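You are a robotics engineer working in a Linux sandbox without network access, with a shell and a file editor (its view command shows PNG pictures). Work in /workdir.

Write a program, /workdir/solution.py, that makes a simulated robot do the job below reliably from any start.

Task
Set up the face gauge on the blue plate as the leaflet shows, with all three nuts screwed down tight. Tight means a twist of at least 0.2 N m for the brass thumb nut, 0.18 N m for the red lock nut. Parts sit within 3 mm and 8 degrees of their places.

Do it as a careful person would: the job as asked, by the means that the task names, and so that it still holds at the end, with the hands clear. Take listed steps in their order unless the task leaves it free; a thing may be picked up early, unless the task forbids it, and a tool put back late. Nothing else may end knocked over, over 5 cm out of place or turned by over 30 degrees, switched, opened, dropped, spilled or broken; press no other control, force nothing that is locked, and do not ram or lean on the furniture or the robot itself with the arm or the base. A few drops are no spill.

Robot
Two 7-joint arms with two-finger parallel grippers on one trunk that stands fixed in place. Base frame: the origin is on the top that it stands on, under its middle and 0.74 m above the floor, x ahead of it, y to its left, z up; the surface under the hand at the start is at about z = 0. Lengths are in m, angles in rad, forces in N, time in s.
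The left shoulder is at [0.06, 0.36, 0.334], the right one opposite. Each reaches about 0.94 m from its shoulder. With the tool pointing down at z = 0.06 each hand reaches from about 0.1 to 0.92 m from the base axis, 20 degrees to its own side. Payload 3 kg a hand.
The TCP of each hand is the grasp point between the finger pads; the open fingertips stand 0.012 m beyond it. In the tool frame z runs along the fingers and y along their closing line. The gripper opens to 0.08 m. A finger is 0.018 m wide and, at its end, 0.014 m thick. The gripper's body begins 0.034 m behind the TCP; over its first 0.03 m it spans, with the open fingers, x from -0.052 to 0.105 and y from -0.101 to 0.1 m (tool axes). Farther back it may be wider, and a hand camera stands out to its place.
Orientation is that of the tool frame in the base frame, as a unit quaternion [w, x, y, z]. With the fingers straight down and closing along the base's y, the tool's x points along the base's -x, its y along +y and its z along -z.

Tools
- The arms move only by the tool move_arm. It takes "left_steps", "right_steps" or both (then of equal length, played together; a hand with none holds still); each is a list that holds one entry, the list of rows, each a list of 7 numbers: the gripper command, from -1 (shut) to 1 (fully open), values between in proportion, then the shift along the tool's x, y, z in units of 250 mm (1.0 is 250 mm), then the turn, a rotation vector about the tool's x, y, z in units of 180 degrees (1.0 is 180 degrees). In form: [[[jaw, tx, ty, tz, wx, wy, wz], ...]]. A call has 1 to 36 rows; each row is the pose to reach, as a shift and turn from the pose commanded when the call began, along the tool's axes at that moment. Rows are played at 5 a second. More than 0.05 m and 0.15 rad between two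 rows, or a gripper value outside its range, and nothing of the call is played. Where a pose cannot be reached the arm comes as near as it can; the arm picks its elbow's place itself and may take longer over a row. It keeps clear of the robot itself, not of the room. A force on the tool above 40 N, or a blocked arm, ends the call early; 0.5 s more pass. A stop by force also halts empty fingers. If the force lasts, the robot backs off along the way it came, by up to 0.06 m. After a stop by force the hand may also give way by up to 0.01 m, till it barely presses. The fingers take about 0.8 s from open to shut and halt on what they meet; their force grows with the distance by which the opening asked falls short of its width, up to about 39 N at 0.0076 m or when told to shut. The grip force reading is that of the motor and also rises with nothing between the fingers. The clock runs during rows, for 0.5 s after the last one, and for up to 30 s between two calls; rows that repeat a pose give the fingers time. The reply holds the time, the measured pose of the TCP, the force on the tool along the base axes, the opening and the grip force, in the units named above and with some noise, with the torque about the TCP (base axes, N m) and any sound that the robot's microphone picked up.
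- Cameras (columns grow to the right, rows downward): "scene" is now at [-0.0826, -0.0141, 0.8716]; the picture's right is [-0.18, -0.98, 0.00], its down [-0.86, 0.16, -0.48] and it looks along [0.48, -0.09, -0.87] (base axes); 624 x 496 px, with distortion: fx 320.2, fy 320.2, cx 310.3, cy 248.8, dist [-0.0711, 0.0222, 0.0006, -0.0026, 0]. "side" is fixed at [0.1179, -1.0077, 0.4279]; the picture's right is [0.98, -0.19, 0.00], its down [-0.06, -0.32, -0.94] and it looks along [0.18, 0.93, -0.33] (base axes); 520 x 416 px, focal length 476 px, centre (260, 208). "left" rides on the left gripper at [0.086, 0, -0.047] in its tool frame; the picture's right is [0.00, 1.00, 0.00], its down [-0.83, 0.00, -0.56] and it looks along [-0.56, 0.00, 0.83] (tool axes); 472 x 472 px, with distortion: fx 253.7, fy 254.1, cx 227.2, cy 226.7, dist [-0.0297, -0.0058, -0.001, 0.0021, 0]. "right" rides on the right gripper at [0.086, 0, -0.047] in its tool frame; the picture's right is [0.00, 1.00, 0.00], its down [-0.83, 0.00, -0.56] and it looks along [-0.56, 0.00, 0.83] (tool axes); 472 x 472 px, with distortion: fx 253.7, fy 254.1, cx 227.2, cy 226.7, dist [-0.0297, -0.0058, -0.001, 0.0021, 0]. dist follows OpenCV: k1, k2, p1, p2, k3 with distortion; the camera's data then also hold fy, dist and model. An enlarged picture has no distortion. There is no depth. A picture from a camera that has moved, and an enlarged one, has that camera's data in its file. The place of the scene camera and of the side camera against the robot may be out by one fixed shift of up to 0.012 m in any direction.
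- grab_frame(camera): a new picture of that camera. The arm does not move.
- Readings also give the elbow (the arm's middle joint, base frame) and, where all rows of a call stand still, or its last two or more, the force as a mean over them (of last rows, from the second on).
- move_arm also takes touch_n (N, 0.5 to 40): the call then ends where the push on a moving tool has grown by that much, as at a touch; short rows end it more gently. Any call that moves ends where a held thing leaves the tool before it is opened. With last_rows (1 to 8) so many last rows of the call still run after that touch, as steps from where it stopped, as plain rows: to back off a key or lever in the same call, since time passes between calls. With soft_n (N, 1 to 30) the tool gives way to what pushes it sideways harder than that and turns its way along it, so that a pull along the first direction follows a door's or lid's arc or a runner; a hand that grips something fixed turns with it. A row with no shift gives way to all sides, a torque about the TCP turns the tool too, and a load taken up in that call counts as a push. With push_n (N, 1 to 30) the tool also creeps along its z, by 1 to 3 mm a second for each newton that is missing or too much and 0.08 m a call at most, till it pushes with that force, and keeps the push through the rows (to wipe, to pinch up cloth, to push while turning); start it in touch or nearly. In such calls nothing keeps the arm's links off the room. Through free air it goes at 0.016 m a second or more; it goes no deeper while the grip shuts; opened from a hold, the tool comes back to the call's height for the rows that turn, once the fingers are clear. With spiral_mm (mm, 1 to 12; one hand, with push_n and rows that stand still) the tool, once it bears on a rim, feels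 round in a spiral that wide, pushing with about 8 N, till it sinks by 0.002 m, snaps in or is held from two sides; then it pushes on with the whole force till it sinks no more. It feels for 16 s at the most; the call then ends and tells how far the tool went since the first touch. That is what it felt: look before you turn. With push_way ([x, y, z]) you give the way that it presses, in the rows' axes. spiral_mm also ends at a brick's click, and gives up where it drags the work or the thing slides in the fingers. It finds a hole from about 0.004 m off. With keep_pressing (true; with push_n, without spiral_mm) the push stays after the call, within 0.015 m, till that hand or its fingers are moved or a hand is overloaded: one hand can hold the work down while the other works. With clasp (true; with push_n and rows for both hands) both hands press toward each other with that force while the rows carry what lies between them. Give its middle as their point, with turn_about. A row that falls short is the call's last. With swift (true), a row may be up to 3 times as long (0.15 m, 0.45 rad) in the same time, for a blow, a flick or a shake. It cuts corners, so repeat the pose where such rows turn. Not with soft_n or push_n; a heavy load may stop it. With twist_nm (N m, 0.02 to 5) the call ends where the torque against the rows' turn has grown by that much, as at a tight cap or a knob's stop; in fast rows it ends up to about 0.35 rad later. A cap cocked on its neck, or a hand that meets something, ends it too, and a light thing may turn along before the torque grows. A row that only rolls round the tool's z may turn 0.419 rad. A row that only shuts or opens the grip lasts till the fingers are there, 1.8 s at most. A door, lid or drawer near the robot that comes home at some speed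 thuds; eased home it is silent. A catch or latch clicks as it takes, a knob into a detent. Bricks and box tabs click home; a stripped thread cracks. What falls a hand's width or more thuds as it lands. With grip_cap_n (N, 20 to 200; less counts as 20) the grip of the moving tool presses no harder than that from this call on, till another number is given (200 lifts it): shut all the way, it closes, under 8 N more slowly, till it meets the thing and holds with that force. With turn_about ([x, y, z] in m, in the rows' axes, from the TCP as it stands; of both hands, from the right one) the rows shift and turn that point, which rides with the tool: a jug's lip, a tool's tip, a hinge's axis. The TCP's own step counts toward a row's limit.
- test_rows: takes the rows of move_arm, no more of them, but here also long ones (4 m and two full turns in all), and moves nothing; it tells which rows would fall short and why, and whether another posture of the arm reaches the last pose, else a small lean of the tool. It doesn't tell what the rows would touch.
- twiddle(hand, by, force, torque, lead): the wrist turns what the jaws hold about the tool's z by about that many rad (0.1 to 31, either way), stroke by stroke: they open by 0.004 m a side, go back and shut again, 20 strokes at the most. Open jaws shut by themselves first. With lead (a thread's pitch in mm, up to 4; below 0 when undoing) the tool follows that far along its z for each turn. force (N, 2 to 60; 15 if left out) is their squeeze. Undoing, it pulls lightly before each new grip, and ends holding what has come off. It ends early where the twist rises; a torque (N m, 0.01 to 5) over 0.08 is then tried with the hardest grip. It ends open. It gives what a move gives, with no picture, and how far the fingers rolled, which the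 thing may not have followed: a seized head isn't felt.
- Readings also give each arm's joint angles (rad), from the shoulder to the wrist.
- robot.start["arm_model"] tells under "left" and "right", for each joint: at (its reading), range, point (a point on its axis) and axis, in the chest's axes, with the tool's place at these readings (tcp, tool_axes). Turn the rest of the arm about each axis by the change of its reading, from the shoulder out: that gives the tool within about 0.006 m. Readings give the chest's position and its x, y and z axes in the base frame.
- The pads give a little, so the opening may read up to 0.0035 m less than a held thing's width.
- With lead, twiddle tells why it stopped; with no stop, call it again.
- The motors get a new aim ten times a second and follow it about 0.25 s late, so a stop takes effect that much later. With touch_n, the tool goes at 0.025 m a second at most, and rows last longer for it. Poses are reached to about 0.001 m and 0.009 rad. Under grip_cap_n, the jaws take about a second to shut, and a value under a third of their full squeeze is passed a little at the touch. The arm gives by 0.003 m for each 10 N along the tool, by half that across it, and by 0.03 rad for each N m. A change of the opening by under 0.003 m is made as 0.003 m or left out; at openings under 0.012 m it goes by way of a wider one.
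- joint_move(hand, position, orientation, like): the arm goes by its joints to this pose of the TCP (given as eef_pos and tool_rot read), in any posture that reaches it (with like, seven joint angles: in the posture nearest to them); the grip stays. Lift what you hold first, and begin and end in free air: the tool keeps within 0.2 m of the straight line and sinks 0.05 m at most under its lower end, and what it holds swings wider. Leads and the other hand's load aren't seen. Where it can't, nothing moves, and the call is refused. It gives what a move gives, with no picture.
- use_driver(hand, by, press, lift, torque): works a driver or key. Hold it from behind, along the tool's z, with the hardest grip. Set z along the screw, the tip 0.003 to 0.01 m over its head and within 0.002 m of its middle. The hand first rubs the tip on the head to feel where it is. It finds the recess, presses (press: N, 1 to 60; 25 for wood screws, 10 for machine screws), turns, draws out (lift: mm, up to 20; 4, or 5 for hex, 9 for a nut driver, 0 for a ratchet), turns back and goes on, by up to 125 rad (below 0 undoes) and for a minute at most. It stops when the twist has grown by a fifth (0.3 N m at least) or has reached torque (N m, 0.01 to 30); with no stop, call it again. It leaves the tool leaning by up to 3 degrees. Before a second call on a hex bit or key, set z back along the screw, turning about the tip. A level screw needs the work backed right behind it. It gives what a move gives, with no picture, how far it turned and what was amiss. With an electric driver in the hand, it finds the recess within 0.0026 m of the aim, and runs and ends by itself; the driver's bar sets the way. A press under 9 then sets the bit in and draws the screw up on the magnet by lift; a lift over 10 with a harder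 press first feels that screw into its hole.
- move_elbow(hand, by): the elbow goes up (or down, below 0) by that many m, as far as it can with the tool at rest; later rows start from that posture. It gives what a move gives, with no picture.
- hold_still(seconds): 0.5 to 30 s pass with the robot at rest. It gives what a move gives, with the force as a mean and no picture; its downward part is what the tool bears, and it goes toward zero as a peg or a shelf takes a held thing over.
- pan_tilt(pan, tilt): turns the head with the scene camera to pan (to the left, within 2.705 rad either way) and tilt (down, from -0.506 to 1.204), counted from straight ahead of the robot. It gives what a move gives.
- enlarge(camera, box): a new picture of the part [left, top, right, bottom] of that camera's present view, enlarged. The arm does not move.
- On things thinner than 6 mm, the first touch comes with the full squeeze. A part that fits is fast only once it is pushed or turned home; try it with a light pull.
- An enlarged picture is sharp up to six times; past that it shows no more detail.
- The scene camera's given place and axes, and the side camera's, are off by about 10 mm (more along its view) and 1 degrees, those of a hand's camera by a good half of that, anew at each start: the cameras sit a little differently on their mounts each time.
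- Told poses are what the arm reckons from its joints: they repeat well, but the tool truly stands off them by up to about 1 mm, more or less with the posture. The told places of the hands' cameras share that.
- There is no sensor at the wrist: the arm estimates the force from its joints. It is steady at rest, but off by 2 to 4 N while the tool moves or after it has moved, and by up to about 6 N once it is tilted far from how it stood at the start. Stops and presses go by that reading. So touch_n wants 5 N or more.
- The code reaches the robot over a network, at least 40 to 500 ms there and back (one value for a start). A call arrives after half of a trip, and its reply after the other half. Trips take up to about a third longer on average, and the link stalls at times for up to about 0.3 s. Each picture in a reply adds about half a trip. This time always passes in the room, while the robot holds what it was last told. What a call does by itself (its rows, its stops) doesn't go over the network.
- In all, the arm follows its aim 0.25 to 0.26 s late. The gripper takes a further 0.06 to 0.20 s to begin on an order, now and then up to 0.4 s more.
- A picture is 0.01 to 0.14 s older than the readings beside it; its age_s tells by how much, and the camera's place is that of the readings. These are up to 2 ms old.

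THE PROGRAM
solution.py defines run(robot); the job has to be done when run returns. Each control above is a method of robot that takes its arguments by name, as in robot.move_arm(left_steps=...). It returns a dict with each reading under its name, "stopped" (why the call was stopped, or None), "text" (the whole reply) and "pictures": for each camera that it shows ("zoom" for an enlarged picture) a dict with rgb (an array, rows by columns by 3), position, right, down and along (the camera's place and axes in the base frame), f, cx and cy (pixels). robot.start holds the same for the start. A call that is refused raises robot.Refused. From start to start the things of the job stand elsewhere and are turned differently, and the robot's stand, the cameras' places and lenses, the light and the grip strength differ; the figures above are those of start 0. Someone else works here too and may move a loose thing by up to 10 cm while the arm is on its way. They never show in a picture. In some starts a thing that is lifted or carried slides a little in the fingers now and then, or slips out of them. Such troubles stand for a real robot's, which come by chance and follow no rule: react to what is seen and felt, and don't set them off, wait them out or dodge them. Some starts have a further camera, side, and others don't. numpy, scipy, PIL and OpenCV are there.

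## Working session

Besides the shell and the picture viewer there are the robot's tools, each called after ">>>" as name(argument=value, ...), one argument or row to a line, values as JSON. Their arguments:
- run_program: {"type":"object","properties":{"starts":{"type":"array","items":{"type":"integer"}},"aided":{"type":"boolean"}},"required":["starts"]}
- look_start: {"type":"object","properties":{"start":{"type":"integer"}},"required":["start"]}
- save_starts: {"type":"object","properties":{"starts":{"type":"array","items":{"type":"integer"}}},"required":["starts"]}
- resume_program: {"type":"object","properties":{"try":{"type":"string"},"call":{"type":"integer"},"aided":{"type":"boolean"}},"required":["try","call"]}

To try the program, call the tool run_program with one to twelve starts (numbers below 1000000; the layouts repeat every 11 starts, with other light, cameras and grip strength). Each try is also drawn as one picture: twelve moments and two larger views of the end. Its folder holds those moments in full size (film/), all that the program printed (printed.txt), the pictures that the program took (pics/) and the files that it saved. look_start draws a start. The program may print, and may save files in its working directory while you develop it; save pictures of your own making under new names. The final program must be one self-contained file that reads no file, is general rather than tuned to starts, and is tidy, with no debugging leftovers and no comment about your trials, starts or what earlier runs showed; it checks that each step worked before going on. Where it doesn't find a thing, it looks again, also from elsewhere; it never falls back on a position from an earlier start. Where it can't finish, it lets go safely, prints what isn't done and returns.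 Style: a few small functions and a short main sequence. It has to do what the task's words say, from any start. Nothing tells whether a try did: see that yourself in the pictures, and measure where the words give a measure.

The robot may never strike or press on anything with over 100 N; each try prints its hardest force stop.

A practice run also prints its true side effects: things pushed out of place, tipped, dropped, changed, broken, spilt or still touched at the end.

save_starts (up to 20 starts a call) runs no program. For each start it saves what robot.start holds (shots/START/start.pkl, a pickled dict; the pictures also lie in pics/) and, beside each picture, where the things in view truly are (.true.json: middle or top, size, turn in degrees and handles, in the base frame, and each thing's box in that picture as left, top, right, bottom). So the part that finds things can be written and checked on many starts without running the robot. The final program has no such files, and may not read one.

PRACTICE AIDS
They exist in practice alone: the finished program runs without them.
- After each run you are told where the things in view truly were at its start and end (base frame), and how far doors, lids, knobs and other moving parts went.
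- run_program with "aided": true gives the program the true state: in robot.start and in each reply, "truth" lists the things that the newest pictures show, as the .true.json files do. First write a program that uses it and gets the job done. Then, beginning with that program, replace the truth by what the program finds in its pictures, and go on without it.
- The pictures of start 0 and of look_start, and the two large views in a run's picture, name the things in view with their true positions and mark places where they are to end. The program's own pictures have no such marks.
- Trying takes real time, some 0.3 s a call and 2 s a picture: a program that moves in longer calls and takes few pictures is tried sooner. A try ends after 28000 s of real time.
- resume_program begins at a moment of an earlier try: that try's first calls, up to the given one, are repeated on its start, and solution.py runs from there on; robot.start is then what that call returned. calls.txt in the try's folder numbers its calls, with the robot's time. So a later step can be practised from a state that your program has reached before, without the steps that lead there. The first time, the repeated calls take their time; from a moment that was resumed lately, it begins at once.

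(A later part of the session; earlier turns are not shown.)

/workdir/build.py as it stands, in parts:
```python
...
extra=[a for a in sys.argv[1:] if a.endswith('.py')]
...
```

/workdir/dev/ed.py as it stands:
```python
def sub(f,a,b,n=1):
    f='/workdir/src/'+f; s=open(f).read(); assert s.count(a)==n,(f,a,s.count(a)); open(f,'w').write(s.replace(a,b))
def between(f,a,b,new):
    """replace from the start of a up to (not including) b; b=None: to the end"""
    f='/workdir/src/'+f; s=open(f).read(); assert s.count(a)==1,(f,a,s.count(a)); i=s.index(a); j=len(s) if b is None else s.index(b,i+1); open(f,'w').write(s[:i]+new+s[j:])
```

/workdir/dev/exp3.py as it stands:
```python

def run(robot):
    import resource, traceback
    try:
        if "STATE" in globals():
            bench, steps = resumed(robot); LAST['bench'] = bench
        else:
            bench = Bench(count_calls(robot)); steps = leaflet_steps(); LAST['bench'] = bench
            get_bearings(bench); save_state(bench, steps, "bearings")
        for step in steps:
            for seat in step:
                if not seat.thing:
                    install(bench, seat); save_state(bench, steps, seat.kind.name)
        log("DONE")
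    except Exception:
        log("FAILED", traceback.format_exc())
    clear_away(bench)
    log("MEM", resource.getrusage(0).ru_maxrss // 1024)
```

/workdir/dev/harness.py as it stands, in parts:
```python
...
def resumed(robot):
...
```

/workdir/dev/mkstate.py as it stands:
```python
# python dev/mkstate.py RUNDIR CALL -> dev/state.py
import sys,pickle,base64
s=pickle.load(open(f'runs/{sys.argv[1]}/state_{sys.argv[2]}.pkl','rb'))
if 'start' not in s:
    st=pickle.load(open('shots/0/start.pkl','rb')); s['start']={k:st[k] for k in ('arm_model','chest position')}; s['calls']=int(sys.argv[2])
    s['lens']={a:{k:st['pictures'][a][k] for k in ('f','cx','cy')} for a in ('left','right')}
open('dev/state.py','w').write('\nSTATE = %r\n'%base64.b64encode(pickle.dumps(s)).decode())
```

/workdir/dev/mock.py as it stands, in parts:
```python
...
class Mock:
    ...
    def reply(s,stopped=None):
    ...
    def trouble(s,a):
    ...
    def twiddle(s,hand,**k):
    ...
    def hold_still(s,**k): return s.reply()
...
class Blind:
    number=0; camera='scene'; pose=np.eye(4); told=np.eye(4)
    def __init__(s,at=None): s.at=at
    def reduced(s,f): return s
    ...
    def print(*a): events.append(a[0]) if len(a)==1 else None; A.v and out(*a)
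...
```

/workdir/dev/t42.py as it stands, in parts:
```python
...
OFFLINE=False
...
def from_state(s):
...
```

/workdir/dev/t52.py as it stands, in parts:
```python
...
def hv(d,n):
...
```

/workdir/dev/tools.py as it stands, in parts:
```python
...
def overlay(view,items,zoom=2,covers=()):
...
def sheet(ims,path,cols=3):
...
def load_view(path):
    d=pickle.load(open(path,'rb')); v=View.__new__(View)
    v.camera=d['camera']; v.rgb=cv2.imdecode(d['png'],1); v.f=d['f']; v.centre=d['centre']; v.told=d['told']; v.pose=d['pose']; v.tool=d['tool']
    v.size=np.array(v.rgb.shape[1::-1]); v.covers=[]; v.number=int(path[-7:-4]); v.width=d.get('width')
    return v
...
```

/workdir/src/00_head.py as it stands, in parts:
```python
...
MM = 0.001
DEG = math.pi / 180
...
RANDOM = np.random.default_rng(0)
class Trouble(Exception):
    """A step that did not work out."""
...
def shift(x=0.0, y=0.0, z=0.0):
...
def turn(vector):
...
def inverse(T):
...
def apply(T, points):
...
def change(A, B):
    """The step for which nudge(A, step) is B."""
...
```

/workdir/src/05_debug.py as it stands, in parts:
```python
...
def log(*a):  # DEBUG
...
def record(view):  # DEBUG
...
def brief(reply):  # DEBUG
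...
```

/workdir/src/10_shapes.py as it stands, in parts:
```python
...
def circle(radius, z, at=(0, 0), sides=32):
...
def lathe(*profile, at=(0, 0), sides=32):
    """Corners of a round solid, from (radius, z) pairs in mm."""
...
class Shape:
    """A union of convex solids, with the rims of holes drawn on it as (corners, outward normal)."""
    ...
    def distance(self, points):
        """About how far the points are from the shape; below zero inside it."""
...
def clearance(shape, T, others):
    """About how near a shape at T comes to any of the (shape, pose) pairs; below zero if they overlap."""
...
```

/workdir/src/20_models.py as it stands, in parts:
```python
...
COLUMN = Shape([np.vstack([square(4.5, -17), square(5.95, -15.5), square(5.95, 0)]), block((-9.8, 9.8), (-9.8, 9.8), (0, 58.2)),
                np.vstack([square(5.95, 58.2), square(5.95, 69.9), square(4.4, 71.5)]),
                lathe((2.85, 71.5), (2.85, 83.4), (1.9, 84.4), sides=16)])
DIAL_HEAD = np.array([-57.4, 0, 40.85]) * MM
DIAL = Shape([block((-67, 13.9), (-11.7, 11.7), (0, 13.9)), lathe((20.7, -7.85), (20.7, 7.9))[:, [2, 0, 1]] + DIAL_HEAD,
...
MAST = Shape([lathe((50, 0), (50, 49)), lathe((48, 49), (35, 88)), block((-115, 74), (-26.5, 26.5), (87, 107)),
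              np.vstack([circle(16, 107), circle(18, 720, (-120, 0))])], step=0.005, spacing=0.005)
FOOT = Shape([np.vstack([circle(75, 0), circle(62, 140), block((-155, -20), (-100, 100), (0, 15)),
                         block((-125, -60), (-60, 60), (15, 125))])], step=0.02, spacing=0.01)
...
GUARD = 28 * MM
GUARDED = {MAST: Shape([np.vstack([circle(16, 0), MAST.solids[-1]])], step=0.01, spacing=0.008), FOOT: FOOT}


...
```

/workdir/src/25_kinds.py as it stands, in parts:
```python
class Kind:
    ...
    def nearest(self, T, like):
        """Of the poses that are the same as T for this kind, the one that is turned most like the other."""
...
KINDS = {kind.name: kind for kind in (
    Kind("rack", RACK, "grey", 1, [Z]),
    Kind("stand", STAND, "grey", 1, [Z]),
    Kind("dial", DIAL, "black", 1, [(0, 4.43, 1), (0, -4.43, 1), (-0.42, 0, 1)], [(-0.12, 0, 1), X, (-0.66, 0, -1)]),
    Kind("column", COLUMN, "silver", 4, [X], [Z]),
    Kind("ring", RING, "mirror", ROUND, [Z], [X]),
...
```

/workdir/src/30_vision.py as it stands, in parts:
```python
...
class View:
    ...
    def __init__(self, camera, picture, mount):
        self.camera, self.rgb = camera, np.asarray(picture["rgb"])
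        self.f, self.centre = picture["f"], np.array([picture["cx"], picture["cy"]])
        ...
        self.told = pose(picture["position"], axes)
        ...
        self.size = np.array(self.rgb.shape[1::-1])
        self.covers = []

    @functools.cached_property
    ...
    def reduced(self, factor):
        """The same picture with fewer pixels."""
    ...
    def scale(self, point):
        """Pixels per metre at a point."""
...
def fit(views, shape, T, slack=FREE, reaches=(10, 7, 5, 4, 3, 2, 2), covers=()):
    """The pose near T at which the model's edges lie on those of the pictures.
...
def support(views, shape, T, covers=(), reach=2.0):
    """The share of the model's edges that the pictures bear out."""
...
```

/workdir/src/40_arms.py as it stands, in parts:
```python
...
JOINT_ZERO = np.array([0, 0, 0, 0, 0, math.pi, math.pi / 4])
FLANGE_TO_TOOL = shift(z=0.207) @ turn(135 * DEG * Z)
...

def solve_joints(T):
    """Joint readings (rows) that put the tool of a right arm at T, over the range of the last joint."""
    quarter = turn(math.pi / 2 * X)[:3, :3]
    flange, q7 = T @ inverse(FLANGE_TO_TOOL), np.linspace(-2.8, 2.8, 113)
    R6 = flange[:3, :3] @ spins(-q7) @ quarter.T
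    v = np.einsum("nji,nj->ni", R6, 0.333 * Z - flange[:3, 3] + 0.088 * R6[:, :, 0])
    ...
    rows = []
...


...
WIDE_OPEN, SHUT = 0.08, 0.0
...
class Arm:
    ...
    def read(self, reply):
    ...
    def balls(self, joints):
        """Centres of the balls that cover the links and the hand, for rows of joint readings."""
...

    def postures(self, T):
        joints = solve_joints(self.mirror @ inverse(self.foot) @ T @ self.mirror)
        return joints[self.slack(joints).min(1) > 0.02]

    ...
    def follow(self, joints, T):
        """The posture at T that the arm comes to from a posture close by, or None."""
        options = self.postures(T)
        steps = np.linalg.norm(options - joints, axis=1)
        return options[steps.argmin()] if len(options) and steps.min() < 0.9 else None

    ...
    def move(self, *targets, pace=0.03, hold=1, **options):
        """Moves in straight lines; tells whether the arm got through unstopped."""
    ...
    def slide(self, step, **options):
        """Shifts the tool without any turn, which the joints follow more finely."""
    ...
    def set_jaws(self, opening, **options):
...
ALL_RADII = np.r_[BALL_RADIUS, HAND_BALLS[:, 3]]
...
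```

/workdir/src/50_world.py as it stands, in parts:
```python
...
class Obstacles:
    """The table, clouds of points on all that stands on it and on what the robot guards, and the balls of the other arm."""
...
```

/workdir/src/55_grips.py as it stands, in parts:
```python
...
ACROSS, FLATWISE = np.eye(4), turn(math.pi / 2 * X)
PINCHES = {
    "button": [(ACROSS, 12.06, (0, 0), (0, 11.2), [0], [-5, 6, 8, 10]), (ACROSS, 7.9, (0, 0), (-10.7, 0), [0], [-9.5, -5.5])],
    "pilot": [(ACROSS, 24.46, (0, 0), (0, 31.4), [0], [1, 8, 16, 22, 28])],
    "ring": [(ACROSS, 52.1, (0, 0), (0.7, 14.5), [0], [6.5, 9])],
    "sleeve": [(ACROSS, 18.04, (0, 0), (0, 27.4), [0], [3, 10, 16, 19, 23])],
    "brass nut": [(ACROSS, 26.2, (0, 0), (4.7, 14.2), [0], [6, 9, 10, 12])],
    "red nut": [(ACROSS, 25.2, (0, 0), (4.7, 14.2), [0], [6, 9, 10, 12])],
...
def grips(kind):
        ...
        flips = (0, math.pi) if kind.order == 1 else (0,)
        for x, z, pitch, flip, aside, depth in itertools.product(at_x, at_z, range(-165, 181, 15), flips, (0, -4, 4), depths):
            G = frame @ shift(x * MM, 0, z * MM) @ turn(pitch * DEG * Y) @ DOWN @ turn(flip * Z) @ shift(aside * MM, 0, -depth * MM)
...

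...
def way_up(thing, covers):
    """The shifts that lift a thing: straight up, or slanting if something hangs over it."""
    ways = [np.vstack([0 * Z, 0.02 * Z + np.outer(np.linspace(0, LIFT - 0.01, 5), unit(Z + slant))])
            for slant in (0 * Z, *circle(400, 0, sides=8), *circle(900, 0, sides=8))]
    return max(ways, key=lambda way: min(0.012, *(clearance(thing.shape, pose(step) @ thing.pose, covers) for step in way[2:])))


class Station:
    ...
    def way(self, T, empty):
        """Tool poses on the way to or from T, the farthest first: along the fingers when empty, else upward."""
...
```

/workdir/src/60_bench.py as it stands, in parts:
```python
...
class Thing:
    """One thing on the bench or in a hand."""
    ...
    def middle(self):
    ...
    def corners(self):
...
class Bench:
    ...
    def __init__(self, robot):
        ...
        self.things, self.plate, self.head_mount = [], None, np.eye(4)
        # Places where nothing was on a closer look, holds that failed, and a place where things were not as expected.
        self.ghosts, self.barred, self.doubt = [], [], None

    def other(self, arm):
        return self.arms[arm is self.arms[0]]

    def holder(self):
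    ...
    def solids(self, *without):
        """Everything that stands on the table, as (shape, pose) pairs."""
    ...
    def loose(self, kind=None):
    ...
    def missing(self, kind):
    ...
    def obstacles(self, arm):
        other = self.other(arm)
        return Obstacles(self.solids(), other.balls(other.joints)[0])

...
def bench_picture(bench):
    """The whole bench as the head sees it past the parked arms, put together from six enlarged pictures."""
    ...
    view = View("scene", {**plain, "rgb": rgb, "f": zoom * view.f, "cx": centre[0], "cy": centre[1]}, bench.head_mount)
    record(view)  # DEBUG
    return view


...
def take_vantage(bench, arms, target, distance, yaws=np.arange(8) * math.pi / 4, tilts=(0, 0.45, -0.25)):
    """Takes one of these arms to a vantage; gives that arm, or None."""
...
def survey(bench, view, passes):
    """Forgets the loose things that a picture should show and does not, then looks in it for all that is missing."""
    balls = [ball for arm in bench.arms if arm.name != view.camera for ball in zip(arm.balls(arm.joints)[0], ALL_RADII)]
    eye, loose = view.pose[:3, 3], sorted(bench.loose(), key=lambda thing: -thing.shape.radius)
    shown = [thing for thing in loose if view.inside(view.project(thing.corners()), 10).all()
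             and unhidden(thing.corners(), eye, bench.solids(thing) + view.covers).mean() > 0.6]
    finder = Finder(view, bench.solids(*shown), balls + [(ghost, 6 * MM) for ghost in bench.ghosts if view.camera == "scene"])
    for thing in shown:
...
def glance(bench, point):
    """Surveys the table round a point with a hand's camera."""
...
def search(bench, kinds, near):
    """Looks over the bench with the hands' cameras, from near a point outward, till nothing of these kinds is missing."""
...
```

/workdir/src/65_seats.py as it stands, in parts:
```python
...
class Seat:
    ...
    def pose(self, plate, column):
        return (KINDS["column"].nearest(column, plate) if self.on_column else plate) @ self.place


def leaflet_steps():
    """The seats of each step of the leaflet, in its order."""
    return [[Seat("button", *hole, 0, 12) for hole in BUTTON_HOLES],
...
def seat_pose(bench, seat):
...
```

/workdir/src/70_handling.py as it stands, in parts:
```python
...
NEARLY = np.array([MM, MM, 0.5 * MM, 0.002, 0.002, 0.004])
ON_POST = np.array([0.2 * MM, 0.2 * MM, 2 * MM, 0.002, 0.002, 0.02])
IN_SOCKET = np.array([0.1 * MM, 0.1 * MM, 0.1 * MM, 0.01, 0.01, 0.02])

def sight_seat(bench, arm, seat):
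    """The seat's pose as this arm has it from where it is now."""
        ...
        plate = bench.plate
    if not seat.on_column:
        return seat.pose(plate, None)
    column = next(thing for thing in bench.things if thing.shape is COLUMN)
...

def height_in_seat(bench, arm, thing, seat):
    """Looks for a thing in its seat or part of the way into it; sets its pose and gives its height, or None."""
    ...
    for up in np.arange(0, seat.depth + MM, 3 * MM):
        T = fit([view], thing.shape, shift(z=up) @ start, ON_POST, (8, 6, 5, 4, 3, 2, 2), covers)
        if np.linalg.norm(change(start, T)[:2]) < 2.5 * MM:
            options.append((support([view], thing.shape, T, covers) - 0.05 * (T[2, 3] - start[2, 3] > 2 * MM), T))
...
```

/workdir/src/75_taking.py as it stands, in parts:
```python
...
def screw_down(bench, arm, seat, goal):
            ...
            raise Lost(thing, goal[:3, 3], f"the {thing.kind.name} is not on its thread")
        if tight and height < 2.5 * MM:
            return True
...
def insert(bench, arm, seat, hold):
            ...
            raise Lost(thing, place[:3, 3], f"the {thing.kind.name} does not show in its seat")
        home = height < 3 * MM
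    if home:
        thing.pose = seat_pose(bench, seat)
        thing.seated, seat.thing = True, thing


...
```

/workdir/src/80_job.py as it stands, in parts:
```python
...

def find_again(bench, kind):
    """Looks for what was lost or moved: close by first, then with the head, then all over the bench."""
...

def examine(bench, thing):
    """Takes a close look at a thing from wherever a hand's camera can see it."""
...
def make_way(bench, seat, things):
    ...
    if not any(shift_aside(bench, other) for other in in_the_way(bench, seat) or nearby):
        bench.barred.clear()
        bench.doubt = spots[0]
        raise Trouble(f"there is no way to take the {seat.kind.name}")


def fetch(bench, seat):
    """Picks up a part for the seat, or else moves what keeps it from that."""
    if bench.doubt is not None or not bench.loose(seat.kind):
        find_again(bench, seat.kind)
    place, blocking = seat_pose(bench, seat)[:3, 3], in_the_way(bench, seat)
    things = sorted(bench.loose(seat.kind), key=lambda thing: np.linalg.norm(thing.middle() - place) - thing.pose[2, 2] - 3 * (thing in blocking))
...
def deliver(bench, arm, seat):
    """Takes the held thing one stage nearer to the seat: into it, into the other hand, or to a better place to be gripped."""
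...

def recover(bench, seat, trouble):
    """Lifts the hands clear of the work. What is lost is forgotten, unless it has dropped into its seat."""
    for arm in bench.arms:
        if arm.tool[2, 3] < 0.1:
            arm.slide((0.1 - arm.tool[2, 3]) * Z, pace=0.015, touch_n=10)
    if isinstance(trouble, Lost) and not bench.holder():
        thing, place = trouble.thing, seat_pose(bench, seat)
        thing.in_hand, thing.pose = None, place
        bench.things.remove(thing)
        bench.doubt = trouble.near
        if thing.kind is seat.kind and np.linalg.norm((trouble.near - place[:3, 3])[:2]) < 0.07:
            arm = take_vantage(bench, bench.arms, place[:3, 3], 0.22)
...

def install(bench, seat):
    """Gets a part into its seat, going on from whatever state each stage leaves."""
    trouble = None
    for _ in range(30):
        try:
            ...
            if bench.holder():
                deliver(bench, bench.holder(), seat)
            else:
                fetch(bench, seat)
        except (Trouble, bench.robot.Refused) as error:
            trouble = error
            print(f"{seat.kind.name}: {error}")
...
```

View /tmp/s.png

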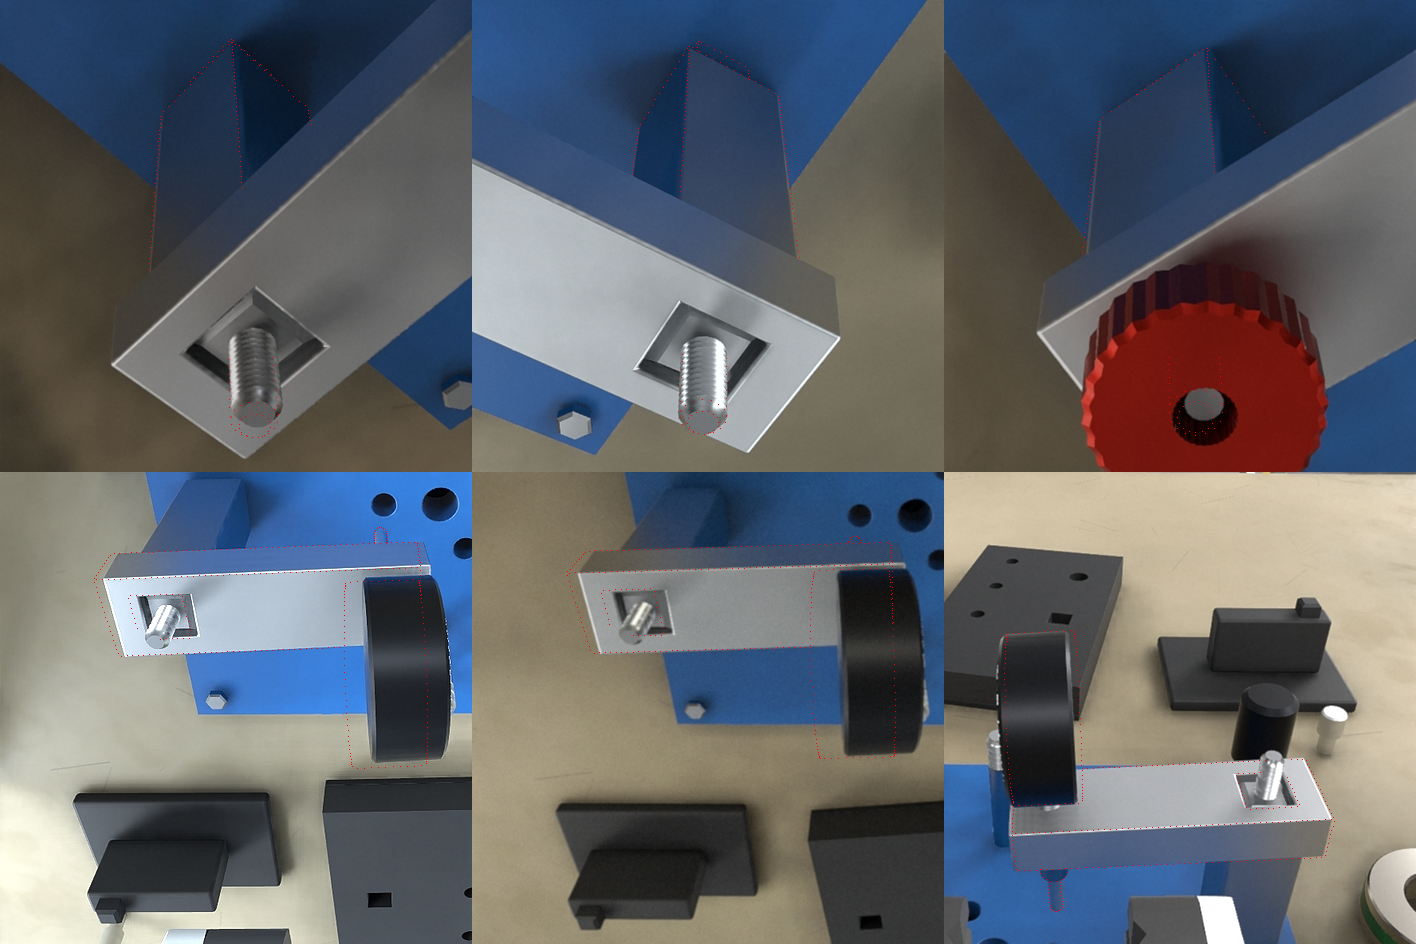

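```bash
cd /workdir && cat > /tmp/e3.py <<'E'
exec(open('/workdir/dev/ed.py').read())
sub('20_models.py','''GUARDED = {MAST: Shape([np.vstack([circle(16, 0), MAST.solids[-1]])], step=0.01, spacing=0.008), FOOT: FOOT}''',
'''GUARDED = {MAST: Shape([np.vstack([circle(16, 0), MAST.solids[-1]])], step=0.01, spacing=0.008),
           FOOT: Shape([lathe((74, 0), (74, 200))], step=0.02, spacing=0.008)}''')
sub('20_models.py','''DIAL_HEAD = ''','''COLUMN_TIP = Shape(COLUMN.solids[-1:], step=0.5 * MM)
DIAL_HEAD = ''')
sub('40_arms.py','''def solve_joints(T):
    """Joint readings (rows) that put the tool of a right arm at T, over the range of the last joint."""
    quarter = turn(math.pi / 2 * X)[:3, :3]
    flange, q7 = T @ inverse(FLANGE_TO_TOOL), np.linspace(-2.8, 2.8, 113)
''','''def solve_joints(T, rolls):
    """Joint readings (rows) that put the tool of a right arm at T, for these readings of the last joint."""
    quarter = turn(math.pi / 2 * X)[:3, :3]
    flange, q7 = T @ inverse(FLANGE_TO_TOOL), rolls + JOINT_ZERO[6]
''')
sub('40_arms.py','''    def postures(self, T):
        joints = solve_joints(self.mirror @ inverse(self.foot) @ T @ self.mirror)
''','''    def postures(self, T, rolls=np.linspace(-3.58, 2.02, 113)):
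        joints = solve_joints(self.mirror @ inverse(self.foot) @ T @ self.mirror, rolls)
''')
sub('40_arms.py','options = self.postures(T)\n        steps','options = self.postures(T, joints[6] + np.linspace(-0.55, 0.55, 113))\n        steps')
sub('55_grips.py','''    "ring": [(ACROSS, 52.1, (0, 0), (0.7, 14.5), [0], [6.5, 9])],
''','''    "ring": [(ACROSS, 52.1, (0, 0), (0.7, 14.5), [0], [6.5, 9])]
            + [(shift(x=x * MM), 51.4, (0, 0), (7, 14.5), [1.8 * x], [9, 11]) for x in (-4.5, 4.5)],
''')
sub('55_grips.py','itertools.product(at_x, at_z, range(-165, 181, 15), flips,','itertools.product(at_x, at_z, [*range(-165, 181, 15), -23, 23], flips,')
sub('55_grips.py','''    return max(ways, key=lambda way: min(0.012, *(clearance(thing.shape, pose(step) @ thing.pose, covers) for step in way[2:])))
''','''    guards = [(GUARDED[shape], T) for shape, T in covers if shape in GUARDED]

    def room(T):
        apart = min(shape.distance(apply(inverse(place) @ T, [thing.shape.middle]))[0] for shape, place in guards)
        return min(0.012, clearance(thing.shape, T, covers)) + 0.1 * min(0.08, apart)

    return max(ways, key=lambda way: min(room(pose(step) @ thing.pose) for step in way[2:]))
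''')
sub('55_grips.py','or slanting if something hangs over it."""','or slanting away from what hangs over it or stands close by."""')
# arm masks belong to the moment of the picture
sub('30_vision.py','        self.covers = []\n','        self.covers, self.balls = [], []\n')
sub('60_bench.py','''    record(view)  # DEBUG
    return view
''','''    view.balls = [ball for arm in bench.arms for ball in zip(arm.balls(arm.joints)[0], ALL_RADII)]
    record(view)  # DEBUG
    return view
''')
sub('60_bench.py','''    balls = [ball for arm in bench.arms if arm.name != view.camera for ball in zip(arm.balls(arm.joints)[0], ALL_RADII)]
''','')
sub('60_bench.py','balls + [(ghost','view.balls + [(ghost')
# phantoms for travel
sub('60_bench.py','''        # Places where nothing was on a closer look, holds that failed, and a place where things were not as expected.
        self.ghosts, self.barred, self.doubt = [], [], None
''','''        # Places where nothing was on a closer look, holds that failed, and a place where things were not as expected.
        self.ghosts, self.barred, self.doubt = [], [], None
        # What may be standing in a seat unseen; the arms keep off it on their ways.
        self.unsure = []
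''')
sub('60_bench.py','return Obstacles(self.solids(), other.balls(other.joints)[0])','return Obstacles(self.solids() + self.unsure, other.balls(other.joints)[0])')
between('70_handling.py','ON_POST = ','def sight_seat','''ON_POST = np.array([0.3 * MM, 0.3 * MM, 2 * MM, 0.008, 0.008, 0.02])
ON_COLUMN = np.array([MM, MM, 2 * MM, 0.03, 0.03, 0.03])
IN_SOCKET = np.array([0.1 * MM, 0.1 * MM, 0.1 * MM, 0.005, 0.005, 0.01])


def sight_column(bench, arm, plate, held):
    """The column's pose, made true at its threaded tip; it has play in its socket."""
    column = next(thing for thing in bench.things if thing.shape is COLUMN)
    view = arm.look(column.corners(), border=0.005)
    view, covers, start = view.reduced(7000 / view.scale(column.middle())), held + bench.solids(column), plate @ inverse(bench.plate) @ column.pose
    T = fit([view], COLUMN, start, IN_SOCKET, (10, 7, 5, 4, 3, 2, 2), covers)
    T = T if support([view], COLUMN, T, covers) > 0.35 else start
    tips = [fit([view], COLUMN_TIP, shift(x, y) @ T, NEARLY * [1, 1, 0.2, 0.1, 0.1, 0.1], (5, 4, 3, 2, 2), held)
            for x, y in itertools.product((0, -1.2 * MM, 1.2 * MM), repeat=2)]
    score, tip = max(((support([view], COLUMN_TIP, tip, held), tip) for tip in tips), key=lambda option: option[0])
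    log("column", view.number, support([view], COLUMN, T, covers), (change(start, T) / [MM, MM, MM, DEG, DEG, DEG]).round(2), "tip", score, ((apply(tip, 0.08 * Z) - apply(start, 0.08 * Z)) / MM).round(2))  # DEBUG
    return tip if score > 0.5 else T


''')
between('70_handling.py','''    if not seat.on_column:
        return seat.pose(plate, None)''','def height_in_seat','''    return seat.pose(plate, sight_column(bench, arm, plate, held) if seat.on_column else None)


''')
sub('70_handling.py','shift(z=up) @ start, ON_POST, (8,','shift(z=up) @ start, ON_COLUMN if seat.on_column else ON_POST, (10, 8,')
sub('70_handling.py','np.linalg.norm(change(start, T)[:2]) < 2.5 * MM','np.linalg.norm(change(start, T)[:2]) < 3.5 * MM')
sub('75_taking.py','if tight and height < 2.5 * MM:','if tight and height < 4 * MM:')
sub('75_taking.py','home = height < 3 * MM','home = height < 4 * MM')
between('80_job.py','def find_again','def examine','''def find_in_seat(bench, seat):
    """Looks from some side whether a part that has gone missing is in the seat; tells whether it is."""
    thing = Thing(seat.kind, seat_pose(bench, seat))
    arm = take_vantage(bench, bench.arms, thing.middle(), 0.2, RANDOM.uniform(0, 2 * math.pi, 4))
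    height = height_in_seat(bench, arm, thing, seat) if arm else None
    if height is not None:
        bench.things.append(thing)
        if height < 4 * MM and not seat.lead:
            seat.fill(thing, seat_pose(bench, seat))
    return height is not None


def find_again(bench, seat):
    """Looks for what was lost or moved: in the seat and close by first, then with the head, then all over the bench."""
    place = seat_pose(bench, seat)[:3, 3]
    near, bench.doubt = place if bench.doubt is None else bench.doubt, None
    kinds = [kind for kind in KINDS.values() if kind.name in PINCHES and bench.missing(kind)]
    if seat.kind in kinds and np.linalg.norm((near - place)[:2]) < 0.08 and any(find_in_seat(bench, seat) for _ in range(2)):
        return
    if kinds:
        glance(bench, near)
    if not kinds or any(bench.missing(kind) for kind in kinds):
        survey(bench, bench_picture(bench), (0.6, 0.38))
    search(bench, [seat.kind, *kinds], near)
    if not bench.loose(seat.kind):
        raise Trouble(f"no {seat.kind.name} was found")


''')
sub('80_job.py','''    if bench.doubt is not None or not bench.loose(seat.kind):
        find_again(bench, seat.kind)
    place, blocking''','''    place, blocking''')
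between('80_job.py','def recover','def install','''def recover(bench, seat, trouble):
    """Lifts the hands clear of the work, and forgets where a lost thing was."""
    if isinstance(trouble, Lost) and not bench.holder():
        bench.things.remove(trouble.thing)
        bench.doubt, bench.unsure = trouble.near, [(seat.kind.shape, seat_pose(bench, seat))]
    for arm in bench.arms:
        if arm.tool[2, 3] < 0.1:
            arm.slide((0.1 - arm.tool[2, 3]) * Z, pace=0.015, touch_n=10)


''')
sub('80_job.py','''                deliver(bench, bench.holder(), seat)
            else:
''','''                deliver(bench, bench.holder(), seat)
            elif bench.doubt is not None or not bench.loose(seat.kind):
                find_again(bench, seat)
            else:
''')
sub('80_job.py','''            bench.barred.clear()
            return
''','''            bench.barred.clear()
            bench.unsure = []
            return
''')
sub('80_job.py','for _ in range(30):','for _ in range(40):')
sub('65_seats.py','''        return (KINDS["column"].nearest(column, plate) if self.on_column else plate) @ self.place
''','''        return (KINDS["column"].nearest(column, plate) if self.on_column else plate) @ self.place

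    def fill(self, thing, T):
        self.thing, thing.seated, thing.pose = thing, True, T
''')
sub('75_taking.py','''        thing.pose = seat_pose(bench, seat)
        thing.seated, seat.thing = True, thing
''','''        seat.fill(thing, seat_pose(bench, seat))
''')
E
python /tmp/e3.py && python build.py dev/harness.py dev/exp3.py && export OMP_NUM_THREADS=1 && sed -i 's/v.covers=\[\]; v.number/v.covers=[]; v.balls=[]; v.number/' dev/tools.py && cat > dev/t53.py <<'E'
exec(open('/workdir/dev/t52.py').read().split("if __name__")[0]); exec(open('/workdir/dev/t42.py').read().split('OFFLINE=False')[1].split("if __name__")[0]); OFFLINE=True
class Eyes:
    def __init__(s,vs,load=None): s.vs=vs; s.reply={'t':0}; s.load=load; s.tool=vs[0].tool
    def look(s,*a,**k): return s.vs.pop(0)
def bench_of(d,v):
    b=from_state(pickle.load(open(sorted(glob.glob(d+'/state_*.pkl'))[0],'rb'))); b.things=[]
    for k,T,seated,ih in v.extra['belief']: t=Thing(KINDS[k],T); t.seated,t.in_hand=seated,ih; b.things.append(t)
    return b
if __name__=='__main__':
  S=[s for st in leaflet_steps() for s in st]; ims=[]
  for s,n,i,seated in ((230,21,12,0),(230,24,12,1),(230,28,13,0),(230,31,13,1),(230,34,13,1),(228,24,12,0),(228,27,12,1),(228,31,13,0),(228,34,13,1),(225,24,12,0),(225,27,12,1),(223,16,12,0),(223,19,12,1),(223,22,12,1)):
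    d=f'runs/019_start{s}'; vs=[hv(d,n+k) for k in range(3)]; b=bench_of(d,vs[0]); e=Eyes(list(vs),next((t for t in b.things if t.in_hand is not None),None)); print('--',s,n)
    if seated:
        th=next((t for t in b.things if t.kind is S[i].kind),None) or Thing(S[i].kind,seat_pose(b,S[i])); height_in_seat(b,e,th,S[i])
    else:
        P=sight_seat(b,e,S[i]); ims.append(overlay(vs[1],[(COLUMN_TIP,P@inverse(S[i].place))],1))
  sheet(ims,'/tmp/s.png')
E
python dev/t53.py | grep -v ^plate; python dev/t50.py 5 "red nut";  python dev/t50.py 3 ring
```

```text
2181 lines
-- 230 21
column 22 0.5768 [-0.0, 0.01, -0.02, 0.09, -0.01, -0.69] tip 0.6588 [-0.78, -1.72, -0.01]
-- 230 24
column 25 0.5656 [-0.27, 0.08, -0.07, -0.37, -1.13, -0.14] tip 0.549 [-1.94, 0.31, -0.17]
seated 26 0.6935 [0.29, -0.16, 0.48, 1.47, -2.62, -0.81] t 0
-- 230 28
column 29 0.5476 [-0.06, 0.1, -0.0, -0.51, -0.42, 1.14] tip 0.618 [-2.06, -0.17, -0.01]
-- 230 31
column 32 0.3648 [-0.15, 0.17, 0.01, -0.46, -0.66, 0.05] tip 0.2384 [-0.75, 2.19, 0.0]
seated 33 0.7893 [-1.4, -0.57, -0.01, 0.49, -0.59, 0.08] t 0
-- 230 34
column 35 0.6385 [-0.13, -0.12, -0.01, 0.64, -0.55, 0.54] tip 0.2457 [0.18, -1.98, -0.02]
seated 36 0.8339 [-0.88, 0.97, -0.42, -0.98, -1.33, 0.05] t 0
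-- 228 24
column 25 0.0007 [0.0, 0.0, 0.0, 0.0, 0.0, 0.0] tip 0.0 [0.0, 0.0, 0.0]
-- 228 27
column 28 0.695 [-0.14, 0.03, -0.04, 0.15, -0.56, -0.23] tip 0.6577 [-0.97, -0.37, -0.03]
seated 29 0.7893 [0.11, 0.26, 0.62, 0.78, -2.58, 1.69] t 0
-- 228 31
column 32 0.6205 [-0.01, -0.04, -0.02, -0.03, -0.53, -0.31] tip 0.6064 [-0.77, 0.06, -0.04]
-- 228 34
column 35 0.6452 [-0.17, 0.01, 0.02, -0.02, -0.37, 0.18] tip 0.2613 [-1.97, -1.14, 0.02]
seated 36 0.8047 [-0.05, -0.02, 0.09, 0.22, -0.22, 0.04] t 0
-- 225 24
column 25 0.6345 [-0.1, 0.04, -0.03, 0.21, -0.19, -0.42] tip 0.5928 [-0.29, -0.13, -0.03]
-- 225 27
column 28 0.093 [0.0, 0.0, 0.0, 0.0, 0.0, 0.0] tip 0.353 [-1.46, 1.34, 0.0]
seated 29 0.649 [-1.8, 0.15, 0.34, 0.58, -2.85, 0.77] t 0
-- 223 16
column 17 0.5865 [-0.03, -0.0, -0.03, 0.23, -0.28, -0.51] tip 0.5916 [-0.36, -0.23, -0.03]
-- 223 19
column 20 0.0755 [0.0, 0.0, 0.0, 0.0, 0.0, 0.0] tip 0.2964 [-1.73, -0.12, -0.0]
seated 21 0.5642 [-1.76, 0.34, -0.08, 1.28, -0.22, 2.01] t 0
-- 223 22
column 23 0.1321 [0.0, 0.0, 0.0, 0.0, 0.0, 0.0] tip 0.3126 [-0.32, -1.76, 0.0]
seated 24 0.4632 [0.97, -0.42, 1.24, 1.16, -1.19, 2.28] t 0
[ 0.08506991 -0.22773429  0.00749975]
-15 left 0 [ 0. -0. -1.] [ 0.3  1.  -0. ] -15 [ 29. -13. 331. 446.   1.] [-2.39 -0.9  -2.38  1.97 -0.99  0.7   0.32] inf False
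-1 left 15 [-0.1 -0.3 -1. ] [ 0.2  0.9 -0.3] -1 [ 39.  26. 307. 501.  15.] [ 0.19  1.66  1.31  2.08 -1.91  1.16  0.52] inf True
7 left 23 [-0.1 -0.4 -0.9] [ 0.2  0.9 -0.4] 7 [ 32.  45. 315. 534.  25.] [ 0.45  1.08  0.91  2.07 -1.75  0.46  0.77] 0.4953218128061253 True
-2 left 45 [-0.6 -0.4 -0.7] [-0.6 -0.4  0.7] -2 [ 41.  66. 298. 512.  15.] [-2.7  -1.08 -2.24  2.16  0.12  0.17  1.42] inf True
-15 right 0 [ 0. -0. -1.] [ 0.3  1.  -0. ] -15 [ 29. -13.   1. 740. 304.] [ 1.02  0.31  0.12  2.94 -2.79  0.11 -0.53] inf False
-1 right 15 [-0.1 -0.3 -1. ] [ 0.2  0.9 -0.3] -1 [ 40.  24.  15. 686. 238.] [ 1.1   0.46  0.46  2.8   2.5  -0.23  0.87] inf True
7 right 23 [-0.1 -0.4 -0.9] [ 0.2  0.9 -0.4] 7 [ 57.  29.  25. 662. 222.] [ 1.81  0.62 -0.6   2.71 -2.37 -0.44 -0.88] 0.4953218128061253 False
-2 right 45 [-0.6 -0.4 -0.7] [-0.6 -0.4  0.7] -2 [ 41.  51.  15. 749. 325.] [0.62 0.29 0.36 2.99 0.39 0.64 0.07] inf True
[ 0.18129056 -0.34792921  0.00762397]
-6 left 15 [-0.3 -0.  -1. ] [ 1.   0.  -0.3] -6 [ 62.  22. 392. 458.  11.] [-2.57 -1.61 -1.81  1.25 -1.27  1.27 -1.38] inf True
3 left 23 [-0.4 -0.  -0.9] [ 0.9  0.  -0.4] 3 [ 81.  31. 394. 467.  21.] [-2.52 -1.5  -1.99  1.21 -0.91  1.16 -1.53] 2.960922300120436 True
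-7 left 45 [-0.4 -0.6 -0.7] [-0.4 -0.6  0.7] -7 [ 59.  18. 351. 414.   9.] [-2.47 -1.12 -2.34  1.79  0.58 -0.    1.42] inf True
-6 right 15 [-0.3 -0.  -1. ] [ 1.   0.  -0.3] -6 [ 62.  22.  11. 862. 456.] [ 0.43  0.46 -0.64  2.89 -2.13 -0.26 -1.23] inf True
3 right 23 [-0.4 -0.  -0.9] [ 0.9  0.  -0.4] 3 [ 76.  41.  21. 914. 489.] [-0.55  0.66  0.76  2.75  2.23 -0.47  1.12] 2.960922300120436 False
-7 right 45 [-0.4 -0.6 -0.7] [-0.4 -0.6  0.7] -7 [ 59.  16.   9. 842. 430.] [ 0.02  0.3   0.38  2.97 -0.81  0.78  0.22] inf True
```

View /tmp/s.png

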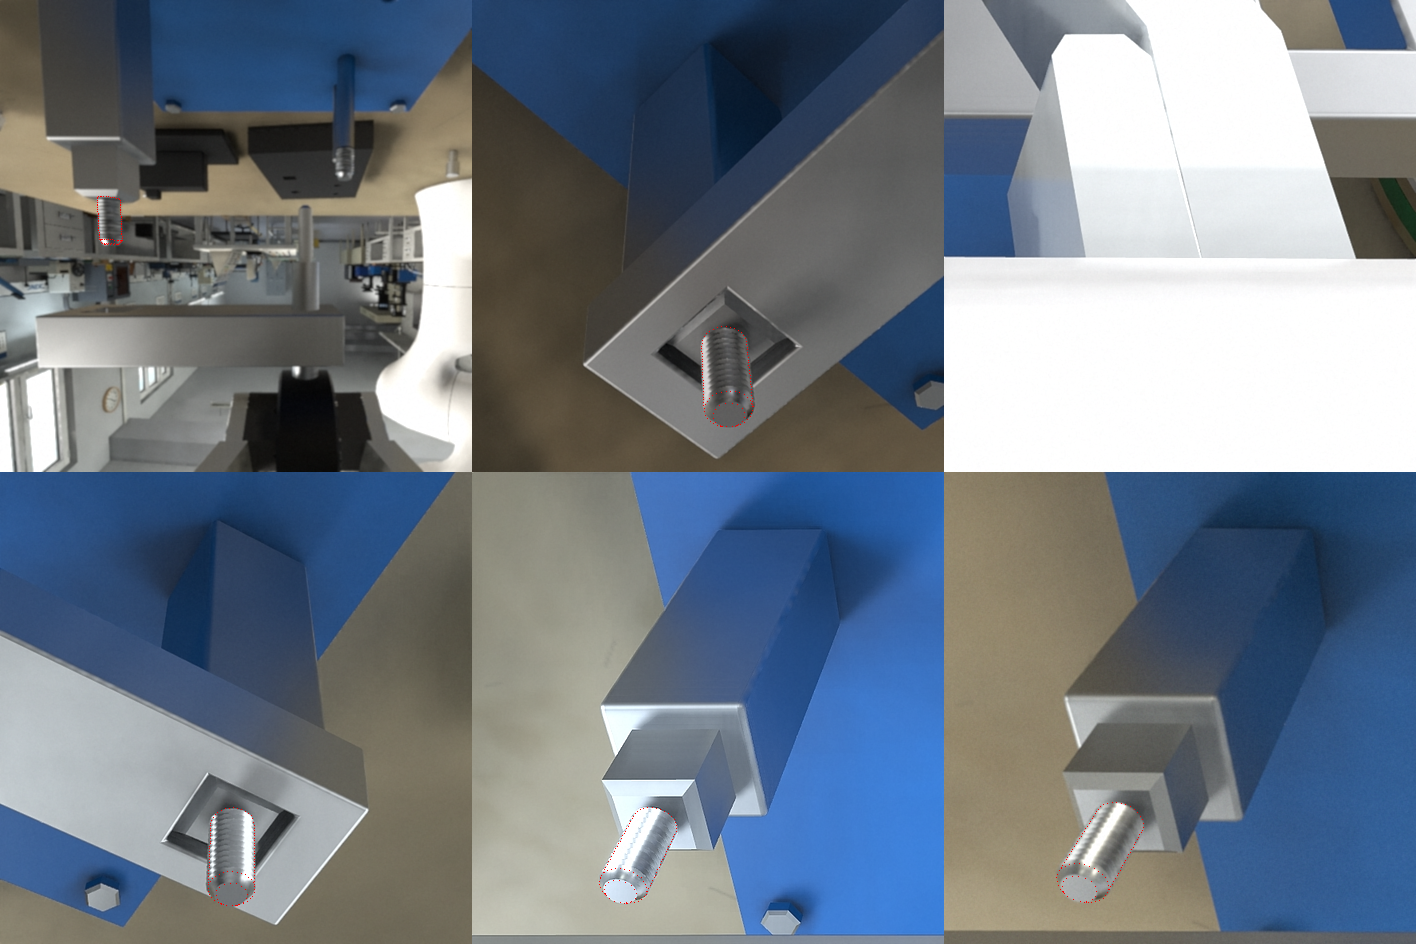

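```bash
cd /workdir && python - <<'E'
exec(open('/workdir/dev/ed.py').read())
sub('70_handling.py','    return tip if score > 0.5 else T\n','    return tip if score > 0.5 and view.pose[2, 2] < -0.6 else T\n')
sub('70_handling.py','''"""The column's pose, made true at its threaded tip; it has play in its socket."""''','''"""The column's pose; as it has play in its socket, a view from above makes it true at the threaded tip."""''')
open('dev/exp7.py','w').write('''

def run(robot):
    bench, steps = resumed(robot); arm = bench.arms[0]; arm.jaws = 0.0377
    def yaw():
        t = robot.grab_frame(camera="left")["truth"]
        return [(x["name"][:3], x["yaw"], x["centre"][2]) for x in t if x["name"] in ("red lock nut", "square column", "dial gauge")]
    def tw(by, torque, force=15):
        arm.read(robot.twiddle(hand=arm.name, by=by, force=force, torque=torque, lead=math.copysign(1.0, by)))
        log("twiddle", by, torque, brief(arm.reply), arm.tool[2, 3], arm.width, yaw())
    log(yaw())
    for torque in (0.05, 0.1, 0.15, 0.2, 0.25, 0.3, 0.4, 0.6):
        tw(9 if torque < 0.06 else 4, torque)
        arm.set_jaws(SHUT); arm.move(arm.tool @ turn(-1.0 * Z)); log("undone", yaw()); arm.set_jaws(0.0377)
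    arm.set_jaws(SHUT)
    for way, n in ((1, 18), (-1, 12)):
        for i in range(n):
            arm.move(arm.tool @ turn(way * 0.09 * Z), hold=0); first = arm.reply["left_wrist_torque"][2]
            r = [robot.hold_still(seconds=0.5)["left_wrist_torque"][2] for _ in range(3)]
            log("step", way, arm.joints[6], first, r, yaw())
''')
E
python dev/mkstate.py 019_start228 160 && python build.py dev/harness.py dev/state.py dev/exp7.py; export OMP_NUM_THREADS=1; sed -i 's/^    def __init__(s,at=None): s.at=at/    def __init__(s,at=None): s.at=at; s.balls=[]/' dev/mock.py; (nohup nice -n 5 python dev/mock.py 3 5 4 6 7 8 9 > /tmp/mock0.txt 2>&1 &)
```

```text
2185 lines
```

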